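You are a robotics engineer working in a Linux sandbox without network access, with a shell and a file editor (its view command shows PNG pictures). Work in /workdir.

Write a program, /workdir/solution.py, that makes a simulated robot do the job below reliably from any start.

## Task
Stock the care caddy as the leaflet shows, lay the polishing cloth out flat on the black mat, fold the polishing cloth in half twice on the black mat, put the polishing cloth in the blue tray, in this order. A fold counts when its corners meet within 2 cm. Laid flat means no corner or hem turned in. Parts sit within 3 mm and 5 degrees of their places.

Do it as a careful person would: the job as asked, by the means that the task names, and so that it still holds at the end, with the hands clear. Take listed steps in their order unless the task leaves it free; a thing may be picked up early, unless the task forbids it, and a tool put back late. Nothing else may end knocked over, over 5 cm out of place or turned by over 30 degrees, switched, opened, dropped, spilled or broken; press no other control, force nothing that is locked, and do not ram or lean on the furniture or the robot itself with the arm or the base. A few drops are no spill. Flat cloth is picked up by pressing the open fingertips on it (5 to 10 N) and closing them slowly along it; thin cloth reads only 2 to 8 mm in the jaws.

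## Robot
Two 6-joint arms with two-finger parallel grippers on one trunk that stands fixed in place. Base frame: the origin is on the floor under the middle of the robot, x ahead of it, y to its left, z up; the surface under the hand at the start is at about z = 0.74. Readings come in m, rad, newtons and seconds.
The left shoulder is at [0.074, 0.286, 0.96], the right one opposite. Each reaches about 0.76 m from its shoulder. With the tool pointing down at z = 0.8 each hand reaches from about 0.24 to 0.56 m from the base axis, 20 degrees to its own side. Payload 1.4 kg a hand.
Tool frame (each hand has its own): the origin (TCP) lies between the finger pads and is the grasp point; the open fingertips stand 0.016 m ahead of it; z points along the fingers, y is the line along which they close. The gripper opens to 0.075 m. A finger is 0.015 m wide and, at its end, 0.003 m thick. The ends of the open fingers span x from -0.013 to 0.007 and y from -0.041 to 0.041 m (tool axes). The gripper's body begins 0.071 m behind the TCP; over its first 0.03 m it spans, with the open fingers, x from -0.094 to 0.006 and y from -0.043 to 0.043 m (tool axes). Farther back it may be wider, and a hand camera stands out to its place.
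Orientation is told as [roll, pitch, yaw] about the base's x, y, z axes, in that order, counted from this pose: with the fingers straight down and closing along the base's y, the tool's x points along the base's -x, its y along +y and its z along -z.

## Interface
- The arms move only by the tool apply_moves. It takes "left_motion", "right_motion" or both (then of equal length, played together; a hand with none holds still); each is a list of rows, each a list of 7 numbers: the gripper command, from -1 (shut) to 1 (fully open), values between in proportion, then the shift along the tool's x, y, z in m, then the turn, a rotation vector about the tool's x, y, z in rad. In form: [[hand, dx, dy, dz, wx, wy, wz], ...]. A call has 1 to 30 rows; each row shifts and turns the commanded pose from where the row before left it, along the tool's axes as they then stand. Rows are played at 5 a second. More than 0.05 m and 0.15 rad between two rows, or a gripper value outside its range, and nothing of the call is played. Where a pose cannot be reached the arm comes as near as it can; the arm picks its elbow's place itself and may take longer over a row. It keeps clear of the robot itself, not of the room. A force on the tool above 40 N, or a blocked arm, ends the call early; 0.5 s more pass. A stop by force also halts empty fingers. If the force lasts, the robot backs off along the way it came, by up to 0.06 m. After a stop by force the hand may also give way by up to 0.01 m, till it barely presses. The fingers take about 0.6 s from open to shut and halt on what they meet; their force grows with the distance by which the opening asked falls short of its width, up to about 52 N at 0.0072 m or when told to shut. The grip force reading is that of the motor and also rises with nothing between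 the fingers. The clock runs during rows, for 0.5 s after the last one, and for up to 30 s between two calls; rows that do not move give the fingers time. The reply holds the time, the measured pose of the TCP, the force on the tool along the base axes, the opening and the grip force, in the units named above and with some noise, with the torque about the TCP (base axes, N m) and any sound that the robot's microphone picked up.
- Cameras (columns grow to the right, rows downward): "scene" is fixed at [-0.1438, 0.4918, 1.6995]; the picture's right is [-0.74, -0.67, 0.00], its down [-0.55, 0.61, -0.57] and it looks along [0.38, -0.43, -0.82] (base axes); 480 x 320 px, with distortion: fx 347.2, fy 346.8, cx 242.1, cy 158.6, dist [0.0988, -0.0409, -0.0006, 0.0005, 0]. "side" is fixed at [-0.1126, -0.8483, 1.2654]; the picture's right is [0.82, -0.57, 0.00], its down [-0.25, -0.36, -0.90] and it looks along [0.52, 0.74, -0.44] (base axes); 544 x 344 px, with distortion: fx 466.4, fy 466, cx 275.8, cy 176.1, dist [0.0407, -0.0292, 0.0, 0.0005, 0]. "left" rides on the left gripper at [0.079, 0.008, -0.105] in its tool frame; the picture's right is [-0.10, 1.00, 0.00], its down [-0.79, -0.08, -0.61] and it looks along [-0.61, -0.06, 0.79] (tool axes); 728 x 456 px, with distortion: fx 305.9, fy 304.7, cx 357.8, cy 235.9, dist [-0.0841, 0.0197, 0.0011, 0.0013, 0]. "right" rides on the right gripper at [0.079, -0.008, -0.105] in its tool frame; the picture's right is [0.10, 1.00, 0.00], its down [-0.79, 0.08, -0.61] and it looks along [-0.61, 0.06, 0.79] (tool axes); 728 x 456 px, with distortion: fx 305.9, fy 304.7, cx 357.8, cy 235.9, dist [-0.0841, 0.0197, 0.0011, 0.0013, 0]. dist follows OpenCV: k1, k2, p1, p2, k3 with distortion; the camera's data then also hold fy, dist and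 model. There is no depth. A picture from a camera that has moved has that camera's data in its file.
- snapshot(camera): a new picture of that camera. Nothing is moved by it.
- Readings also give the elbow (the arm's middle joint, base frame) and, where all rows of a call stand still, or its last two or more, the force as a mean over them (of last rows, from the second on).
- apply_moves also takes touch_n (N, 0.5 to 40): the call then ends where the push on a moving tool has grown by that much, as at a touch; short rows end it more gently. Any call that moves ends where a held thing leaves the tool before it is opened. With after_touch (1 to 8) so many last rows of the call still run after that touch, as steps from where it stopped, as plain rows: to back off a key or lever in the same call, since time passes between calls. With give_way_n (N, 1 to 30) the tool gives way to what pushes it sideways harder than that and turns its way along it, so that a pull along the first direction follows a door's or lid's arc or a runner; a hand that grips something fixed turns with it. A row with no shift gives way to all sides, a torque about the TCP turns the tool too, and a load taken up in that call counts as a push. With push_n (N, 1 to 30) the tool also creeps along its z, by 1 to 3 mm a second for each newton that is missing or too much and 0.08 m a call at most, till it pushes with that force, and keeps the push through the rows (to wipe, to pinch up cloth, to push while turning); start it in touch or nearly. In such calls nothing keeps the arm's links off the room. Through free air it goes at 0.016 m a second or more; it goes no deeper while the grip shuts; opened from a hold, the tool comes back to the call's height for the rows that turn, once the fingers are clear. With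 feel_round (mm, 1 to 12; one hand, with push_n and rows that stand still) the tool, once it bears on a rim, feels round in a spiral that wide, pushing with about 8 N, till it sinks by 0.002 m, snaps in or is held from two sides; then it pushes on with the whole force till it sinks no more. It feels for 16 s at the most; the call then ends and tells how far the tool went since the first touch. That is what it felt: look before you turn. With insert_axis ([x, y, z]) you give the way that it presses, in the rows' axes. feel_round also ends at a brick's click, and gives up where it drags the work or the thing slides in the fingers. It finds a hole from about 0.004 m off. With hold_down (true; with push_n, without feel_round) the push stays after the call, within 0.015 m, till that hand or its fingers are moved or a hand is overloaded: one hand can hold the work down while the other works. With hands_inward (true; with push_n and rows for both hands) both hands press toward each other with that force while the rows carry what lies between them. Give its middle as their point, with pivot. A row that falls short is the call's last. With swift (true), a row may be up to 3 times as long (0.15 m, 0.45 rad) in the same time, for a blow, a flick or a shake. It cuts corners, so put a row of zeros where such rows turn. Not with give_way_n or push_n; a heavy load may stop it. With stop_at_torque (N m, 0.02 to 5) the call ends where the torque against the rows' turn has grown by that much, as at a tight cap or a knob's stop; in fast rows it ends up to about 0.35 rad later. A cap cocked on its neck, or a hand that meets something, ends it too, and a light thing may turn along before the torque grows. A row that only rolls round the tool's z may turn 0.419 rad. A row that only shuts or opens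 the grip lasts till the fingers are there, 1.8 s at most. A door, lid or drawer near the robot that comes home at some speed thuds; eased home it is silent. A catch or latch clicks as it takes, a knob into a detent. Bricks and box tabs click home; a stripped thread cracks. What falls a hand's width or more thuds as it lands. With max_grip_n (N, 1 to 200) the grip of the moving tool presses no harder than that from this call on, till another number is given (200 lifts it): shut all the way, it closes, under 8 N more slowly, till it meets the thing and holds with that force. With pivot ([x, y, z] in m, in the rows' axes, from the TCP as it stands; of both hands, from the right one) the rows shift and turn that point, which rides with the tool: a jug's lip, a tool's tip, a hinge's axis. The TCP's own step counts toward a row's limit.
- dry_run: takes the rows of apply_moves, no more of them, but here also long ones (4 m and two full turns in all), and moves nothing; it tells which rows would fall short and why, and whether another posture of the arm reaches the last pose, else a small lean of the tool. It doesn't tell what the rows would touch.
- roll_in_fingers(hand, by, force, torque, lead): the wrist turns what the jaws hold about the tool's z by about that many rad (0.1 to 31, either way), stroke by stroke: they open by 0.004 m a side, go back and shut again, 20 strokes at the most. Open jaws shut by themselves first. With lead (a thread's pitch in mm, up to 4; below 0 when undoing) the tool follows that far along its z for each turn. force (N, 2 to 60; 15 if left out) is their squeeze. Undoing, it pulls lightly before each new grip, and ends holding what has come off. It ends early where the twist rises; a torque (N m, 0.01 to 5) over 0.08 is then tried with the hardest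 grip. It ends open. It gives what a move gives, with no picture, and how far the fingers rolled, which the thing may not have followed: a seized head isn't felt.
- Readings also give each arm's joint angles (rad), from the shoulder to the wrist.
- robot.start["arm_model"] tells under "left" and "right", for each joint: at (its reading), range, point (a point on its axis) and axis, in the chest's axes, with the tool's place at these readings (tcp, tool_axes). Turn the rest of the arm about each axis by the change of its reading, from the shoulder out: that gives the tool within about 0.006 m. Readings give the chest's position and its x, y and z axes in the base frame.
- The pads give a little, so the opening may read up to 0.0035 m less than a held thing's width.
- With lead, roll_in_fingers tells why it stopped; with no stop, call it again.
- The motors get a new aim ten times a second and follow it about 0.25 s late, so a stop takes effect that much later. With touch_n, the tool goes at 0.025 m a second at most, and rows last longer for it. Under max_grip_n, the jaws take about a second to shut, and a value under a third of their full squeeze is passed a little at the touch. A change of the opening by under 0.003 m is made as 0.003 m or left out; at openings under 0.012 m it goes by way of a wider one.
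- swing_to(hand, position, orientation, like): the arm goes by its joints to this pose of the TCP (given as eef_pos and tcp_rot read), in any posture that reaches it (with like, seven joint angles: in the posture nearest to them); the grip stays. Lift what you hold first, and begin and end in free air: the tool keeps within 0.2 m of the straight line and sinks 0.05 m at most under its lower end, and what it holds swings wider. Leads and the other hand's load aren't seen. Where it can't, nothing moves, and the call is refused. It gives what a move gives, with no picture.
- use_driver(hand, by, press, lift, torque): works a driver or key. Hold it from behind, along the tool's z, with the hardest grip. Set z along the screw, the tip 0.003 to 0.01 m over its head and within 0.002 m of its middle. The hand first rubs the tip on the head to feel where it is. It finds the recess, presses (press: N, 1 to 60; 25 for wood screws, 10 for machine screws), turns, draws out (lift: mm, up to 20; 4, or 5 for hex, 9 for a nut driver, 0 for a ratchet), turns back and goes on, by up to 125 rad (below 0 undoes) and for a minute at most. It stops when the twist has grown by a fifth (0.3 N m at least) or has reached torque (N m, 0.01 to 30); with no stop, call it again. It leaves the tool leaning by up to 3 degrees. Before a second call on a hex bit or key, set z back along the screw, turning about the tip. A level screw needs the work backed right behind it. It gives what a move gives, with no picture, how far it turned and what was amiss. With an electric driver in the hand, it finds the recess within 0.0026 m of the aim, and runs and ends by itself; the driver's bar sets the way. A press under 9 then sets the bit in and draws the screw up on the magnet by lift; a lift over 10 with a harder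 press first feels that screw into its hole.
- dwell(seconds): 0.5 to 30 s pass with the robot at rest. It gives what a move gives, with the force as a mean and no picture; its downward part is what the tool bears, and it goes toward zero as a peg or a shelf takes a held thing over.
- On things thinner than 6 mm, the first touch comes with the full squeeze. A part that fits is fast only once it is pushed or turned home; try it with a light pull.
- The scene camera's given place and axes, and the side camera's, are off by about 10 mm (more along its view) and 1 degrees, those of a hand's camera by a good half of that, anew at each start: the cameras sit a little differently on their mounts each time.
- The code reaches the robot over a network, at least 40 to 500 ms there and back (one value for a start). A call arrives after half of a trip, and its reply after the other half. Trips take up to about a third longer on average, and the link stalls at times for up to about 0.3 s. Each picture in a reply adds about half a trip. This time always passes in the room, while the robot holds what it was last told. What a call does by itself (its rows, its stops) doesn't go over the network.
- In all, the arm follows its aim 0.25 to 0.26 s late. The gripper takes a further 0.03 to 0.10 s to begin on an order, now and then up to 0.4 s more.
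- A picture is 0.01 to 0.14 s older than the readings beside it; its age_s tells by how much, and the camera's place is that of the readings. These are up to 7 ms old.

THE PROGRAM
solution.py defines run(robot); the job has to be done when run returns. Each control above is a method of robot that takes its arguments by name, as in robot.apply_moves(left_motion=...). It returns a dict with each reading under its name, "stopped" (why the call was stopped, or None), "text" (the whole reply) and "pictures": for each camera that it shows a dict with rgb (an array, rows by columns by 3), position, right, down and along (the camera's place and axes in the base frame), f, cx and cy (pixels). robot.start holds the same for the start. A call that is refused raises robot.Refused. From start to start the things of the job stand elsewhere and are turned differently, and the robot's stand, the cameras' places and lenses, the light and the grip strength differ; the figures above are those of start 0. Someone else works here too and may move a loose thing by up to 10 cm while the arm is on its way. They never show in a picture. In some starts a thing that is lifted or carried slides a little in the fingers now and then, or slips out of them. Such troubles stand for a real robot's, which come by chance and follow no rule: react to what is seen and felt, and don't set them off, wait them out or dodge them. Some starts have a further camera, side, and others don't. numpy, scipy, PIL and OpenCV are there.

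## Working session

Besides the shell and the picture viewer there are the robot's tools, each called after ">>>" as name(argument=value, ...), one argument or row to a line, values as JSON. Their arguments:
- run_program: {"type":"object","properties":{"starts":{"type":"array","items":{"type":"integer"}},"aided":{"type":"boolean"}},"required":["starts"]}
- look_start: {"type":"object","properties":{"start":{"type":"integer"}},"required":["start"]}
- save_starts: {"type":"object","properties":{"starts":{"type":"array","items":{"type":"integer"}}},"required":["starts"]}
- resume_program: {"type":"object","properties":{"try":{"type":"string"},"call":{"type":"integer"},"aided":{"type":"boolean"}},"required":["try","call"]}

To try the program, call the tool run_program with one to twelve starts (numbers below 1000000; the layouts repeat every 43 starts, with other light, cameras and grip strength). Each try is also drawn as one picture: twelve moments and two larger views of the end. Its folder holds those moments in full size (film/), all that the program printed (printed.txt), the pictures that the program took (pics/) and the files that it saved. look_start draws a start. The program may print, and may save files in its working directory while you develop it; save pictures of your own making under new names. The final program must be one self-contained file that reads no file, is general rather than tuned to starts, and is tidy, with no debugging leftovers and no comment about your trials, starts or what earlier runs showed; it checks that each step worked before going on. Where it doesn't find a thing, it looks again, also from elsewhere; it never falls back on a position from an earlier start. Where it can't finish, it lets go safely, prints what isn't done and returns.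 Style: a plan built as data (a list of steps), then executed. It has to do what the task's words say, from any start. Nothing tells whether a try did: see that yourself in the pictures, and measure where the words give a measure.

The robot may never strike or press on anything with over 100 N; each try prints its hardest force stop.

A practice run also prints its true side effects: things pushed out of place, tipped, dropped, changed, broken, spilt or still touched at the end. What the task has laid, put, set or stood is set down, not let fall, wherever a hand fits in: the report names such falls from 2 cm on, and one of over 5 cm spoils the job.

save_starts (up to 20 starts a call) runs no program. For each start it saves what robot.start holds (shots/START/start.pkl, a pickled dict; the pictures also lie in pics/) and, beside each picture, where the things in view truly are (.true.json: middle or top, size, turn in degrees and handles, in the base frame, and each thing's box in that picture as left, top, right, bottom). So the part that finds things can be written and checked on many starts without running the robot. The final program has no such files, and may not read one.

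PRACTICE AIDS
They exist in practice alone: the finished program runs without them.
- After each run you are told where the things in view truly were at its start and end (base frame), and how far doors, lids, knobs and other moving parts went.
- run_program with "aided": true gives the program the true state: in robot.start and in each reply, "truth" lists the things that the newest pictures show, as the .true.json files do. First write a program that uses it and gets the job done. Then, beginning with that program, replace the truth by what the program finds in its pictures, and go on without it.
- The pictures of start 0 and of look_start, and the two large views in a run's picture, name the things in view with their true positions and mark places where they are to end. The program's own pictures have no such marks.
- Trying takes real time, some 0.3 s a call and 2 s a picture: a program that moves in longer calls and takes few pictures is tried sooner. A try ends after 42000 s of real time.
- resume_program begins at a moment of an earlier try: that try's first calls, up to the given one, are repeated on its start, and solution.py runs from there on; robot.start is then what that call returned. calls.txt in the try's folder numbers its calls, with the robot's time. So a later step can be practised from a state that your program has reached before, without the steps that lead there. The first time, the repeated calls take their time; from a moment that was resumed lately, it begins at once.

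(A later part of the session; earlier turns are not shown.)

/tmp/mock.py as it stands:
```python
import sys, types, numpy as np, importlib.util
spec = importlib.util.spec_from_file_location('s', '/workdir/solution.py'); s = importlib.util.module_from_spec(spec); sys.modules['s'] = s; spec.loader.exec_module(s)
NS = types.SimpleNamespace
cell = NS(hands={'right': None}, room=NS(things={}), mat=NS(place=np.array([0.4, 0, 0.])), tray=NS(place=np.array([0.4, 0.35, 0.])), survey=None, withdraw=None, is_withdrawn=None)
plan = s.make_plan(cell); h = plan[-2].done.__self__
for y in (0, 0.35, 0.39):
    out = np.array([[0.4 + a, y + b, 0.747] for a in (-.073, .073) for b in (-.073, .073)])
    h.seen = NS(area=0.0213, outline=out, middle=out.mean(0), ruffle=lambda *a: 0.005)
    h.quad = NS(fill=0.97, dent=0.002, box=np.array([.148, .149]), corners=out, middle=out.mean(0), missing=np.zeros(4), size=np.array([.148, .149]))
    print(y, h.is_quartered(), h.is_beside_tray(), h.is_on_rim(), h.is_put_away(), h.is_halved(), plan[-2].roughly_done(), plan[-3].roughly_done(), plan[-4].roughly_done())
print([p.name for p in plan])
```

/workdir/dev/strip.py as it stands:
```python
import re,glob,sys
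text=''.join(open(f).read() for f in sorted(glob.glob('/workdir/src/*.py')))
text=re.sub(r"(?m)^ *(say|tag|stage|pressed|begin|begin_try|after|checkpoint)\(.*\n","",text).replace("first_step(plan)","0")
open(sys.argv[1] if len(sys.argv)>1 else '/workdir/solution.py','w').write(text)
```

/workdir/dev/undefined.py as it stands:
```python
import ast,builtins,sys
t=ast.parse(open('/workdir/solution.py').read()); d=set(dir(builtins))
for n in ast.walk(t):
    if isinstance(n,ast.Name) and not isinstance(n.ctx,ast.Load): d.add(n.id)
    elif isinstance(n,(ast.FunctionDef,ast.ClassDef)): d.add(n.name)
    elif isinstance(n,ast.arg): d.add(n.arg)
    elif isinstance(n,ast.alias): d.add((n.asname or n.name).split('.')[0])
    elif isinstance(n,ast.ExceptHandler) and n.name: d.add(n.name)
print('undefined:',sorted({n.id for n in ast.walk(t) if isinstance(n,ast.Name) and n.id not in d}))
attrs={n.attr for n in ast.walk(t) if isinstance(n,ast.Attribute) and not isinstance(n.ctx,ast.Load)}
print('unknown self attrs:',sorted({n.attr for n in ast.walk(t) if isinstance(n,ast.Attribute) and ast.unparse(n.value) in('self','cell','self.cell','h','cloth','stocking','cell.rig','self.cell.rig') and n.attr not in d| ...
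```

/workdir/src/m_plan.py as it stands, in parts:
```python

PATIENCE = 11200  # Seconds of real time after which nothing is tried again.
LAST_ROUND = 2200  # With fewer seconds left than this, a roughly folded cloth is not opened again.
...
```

View /workdir/view/final182.png

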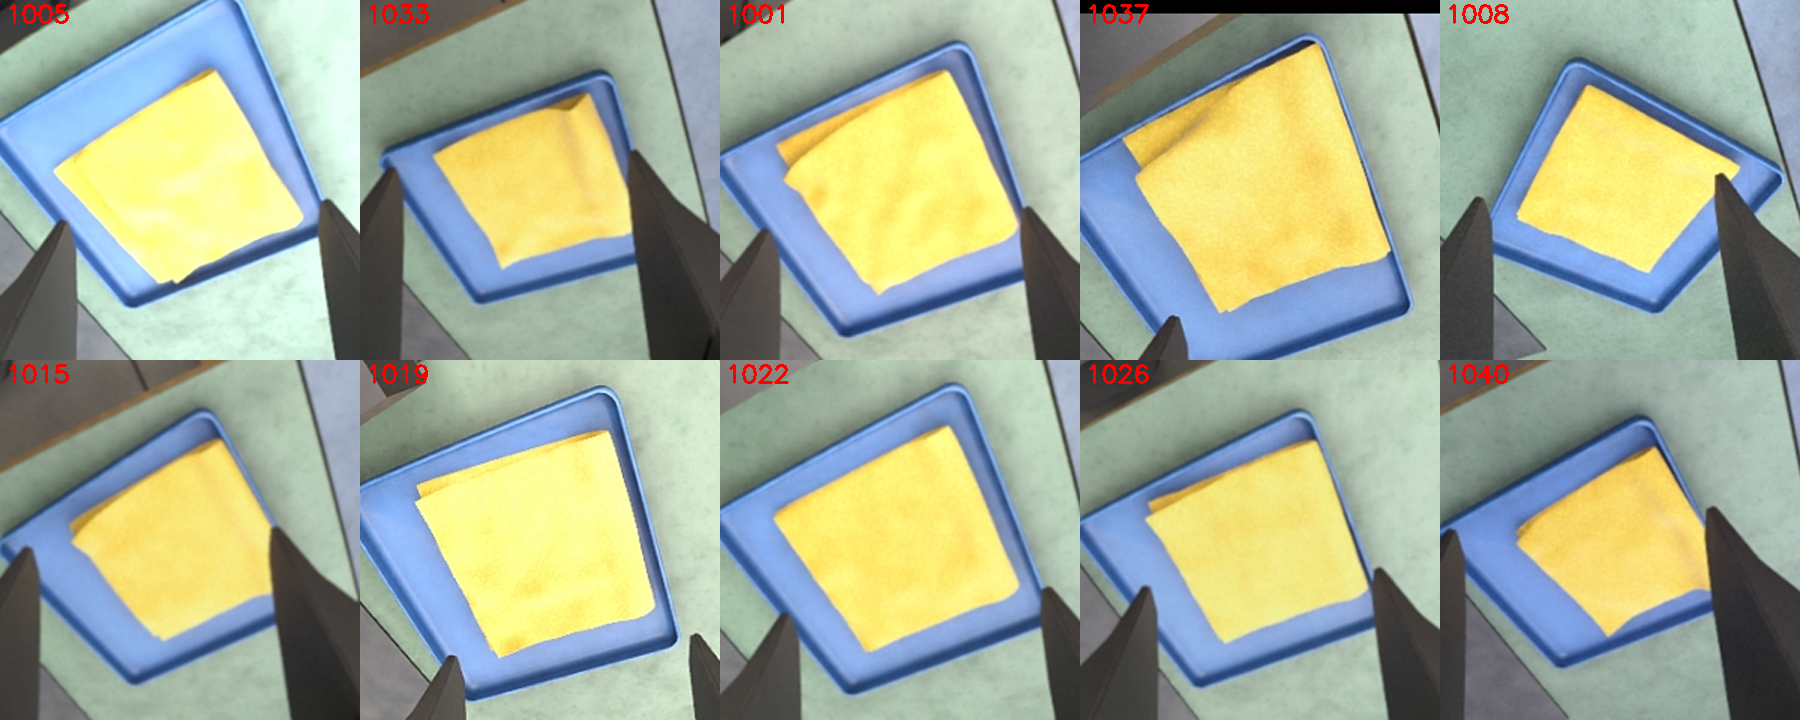

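```bash
cd /workdir; sed -i 's/^PATIENCE = 11200/PATIENCE = 36000/' src/m_plan.py; python3 dev/strip.py; python3 -m py_compile solution.py && python3 dev/undefined.py && ./py /tmp/mock.py | head -3; diff solution.py runs/182_start1022/solution.py; grep -nE "truth|pickle|open\(|imwrite|say\(|tag\(" solution.py
```

```text
undefined: []
unknown self attrs: []
0 True True False False False False True False
0.35 False False False True False True True False
0.39 False False True False False True True False
2777c2777
< PATIENCE = 36000  # Seconds of real time after which nothing is tried again.
---
> PATIENCE = 11200  # Seconds of real time after which nothing is tried again.
```

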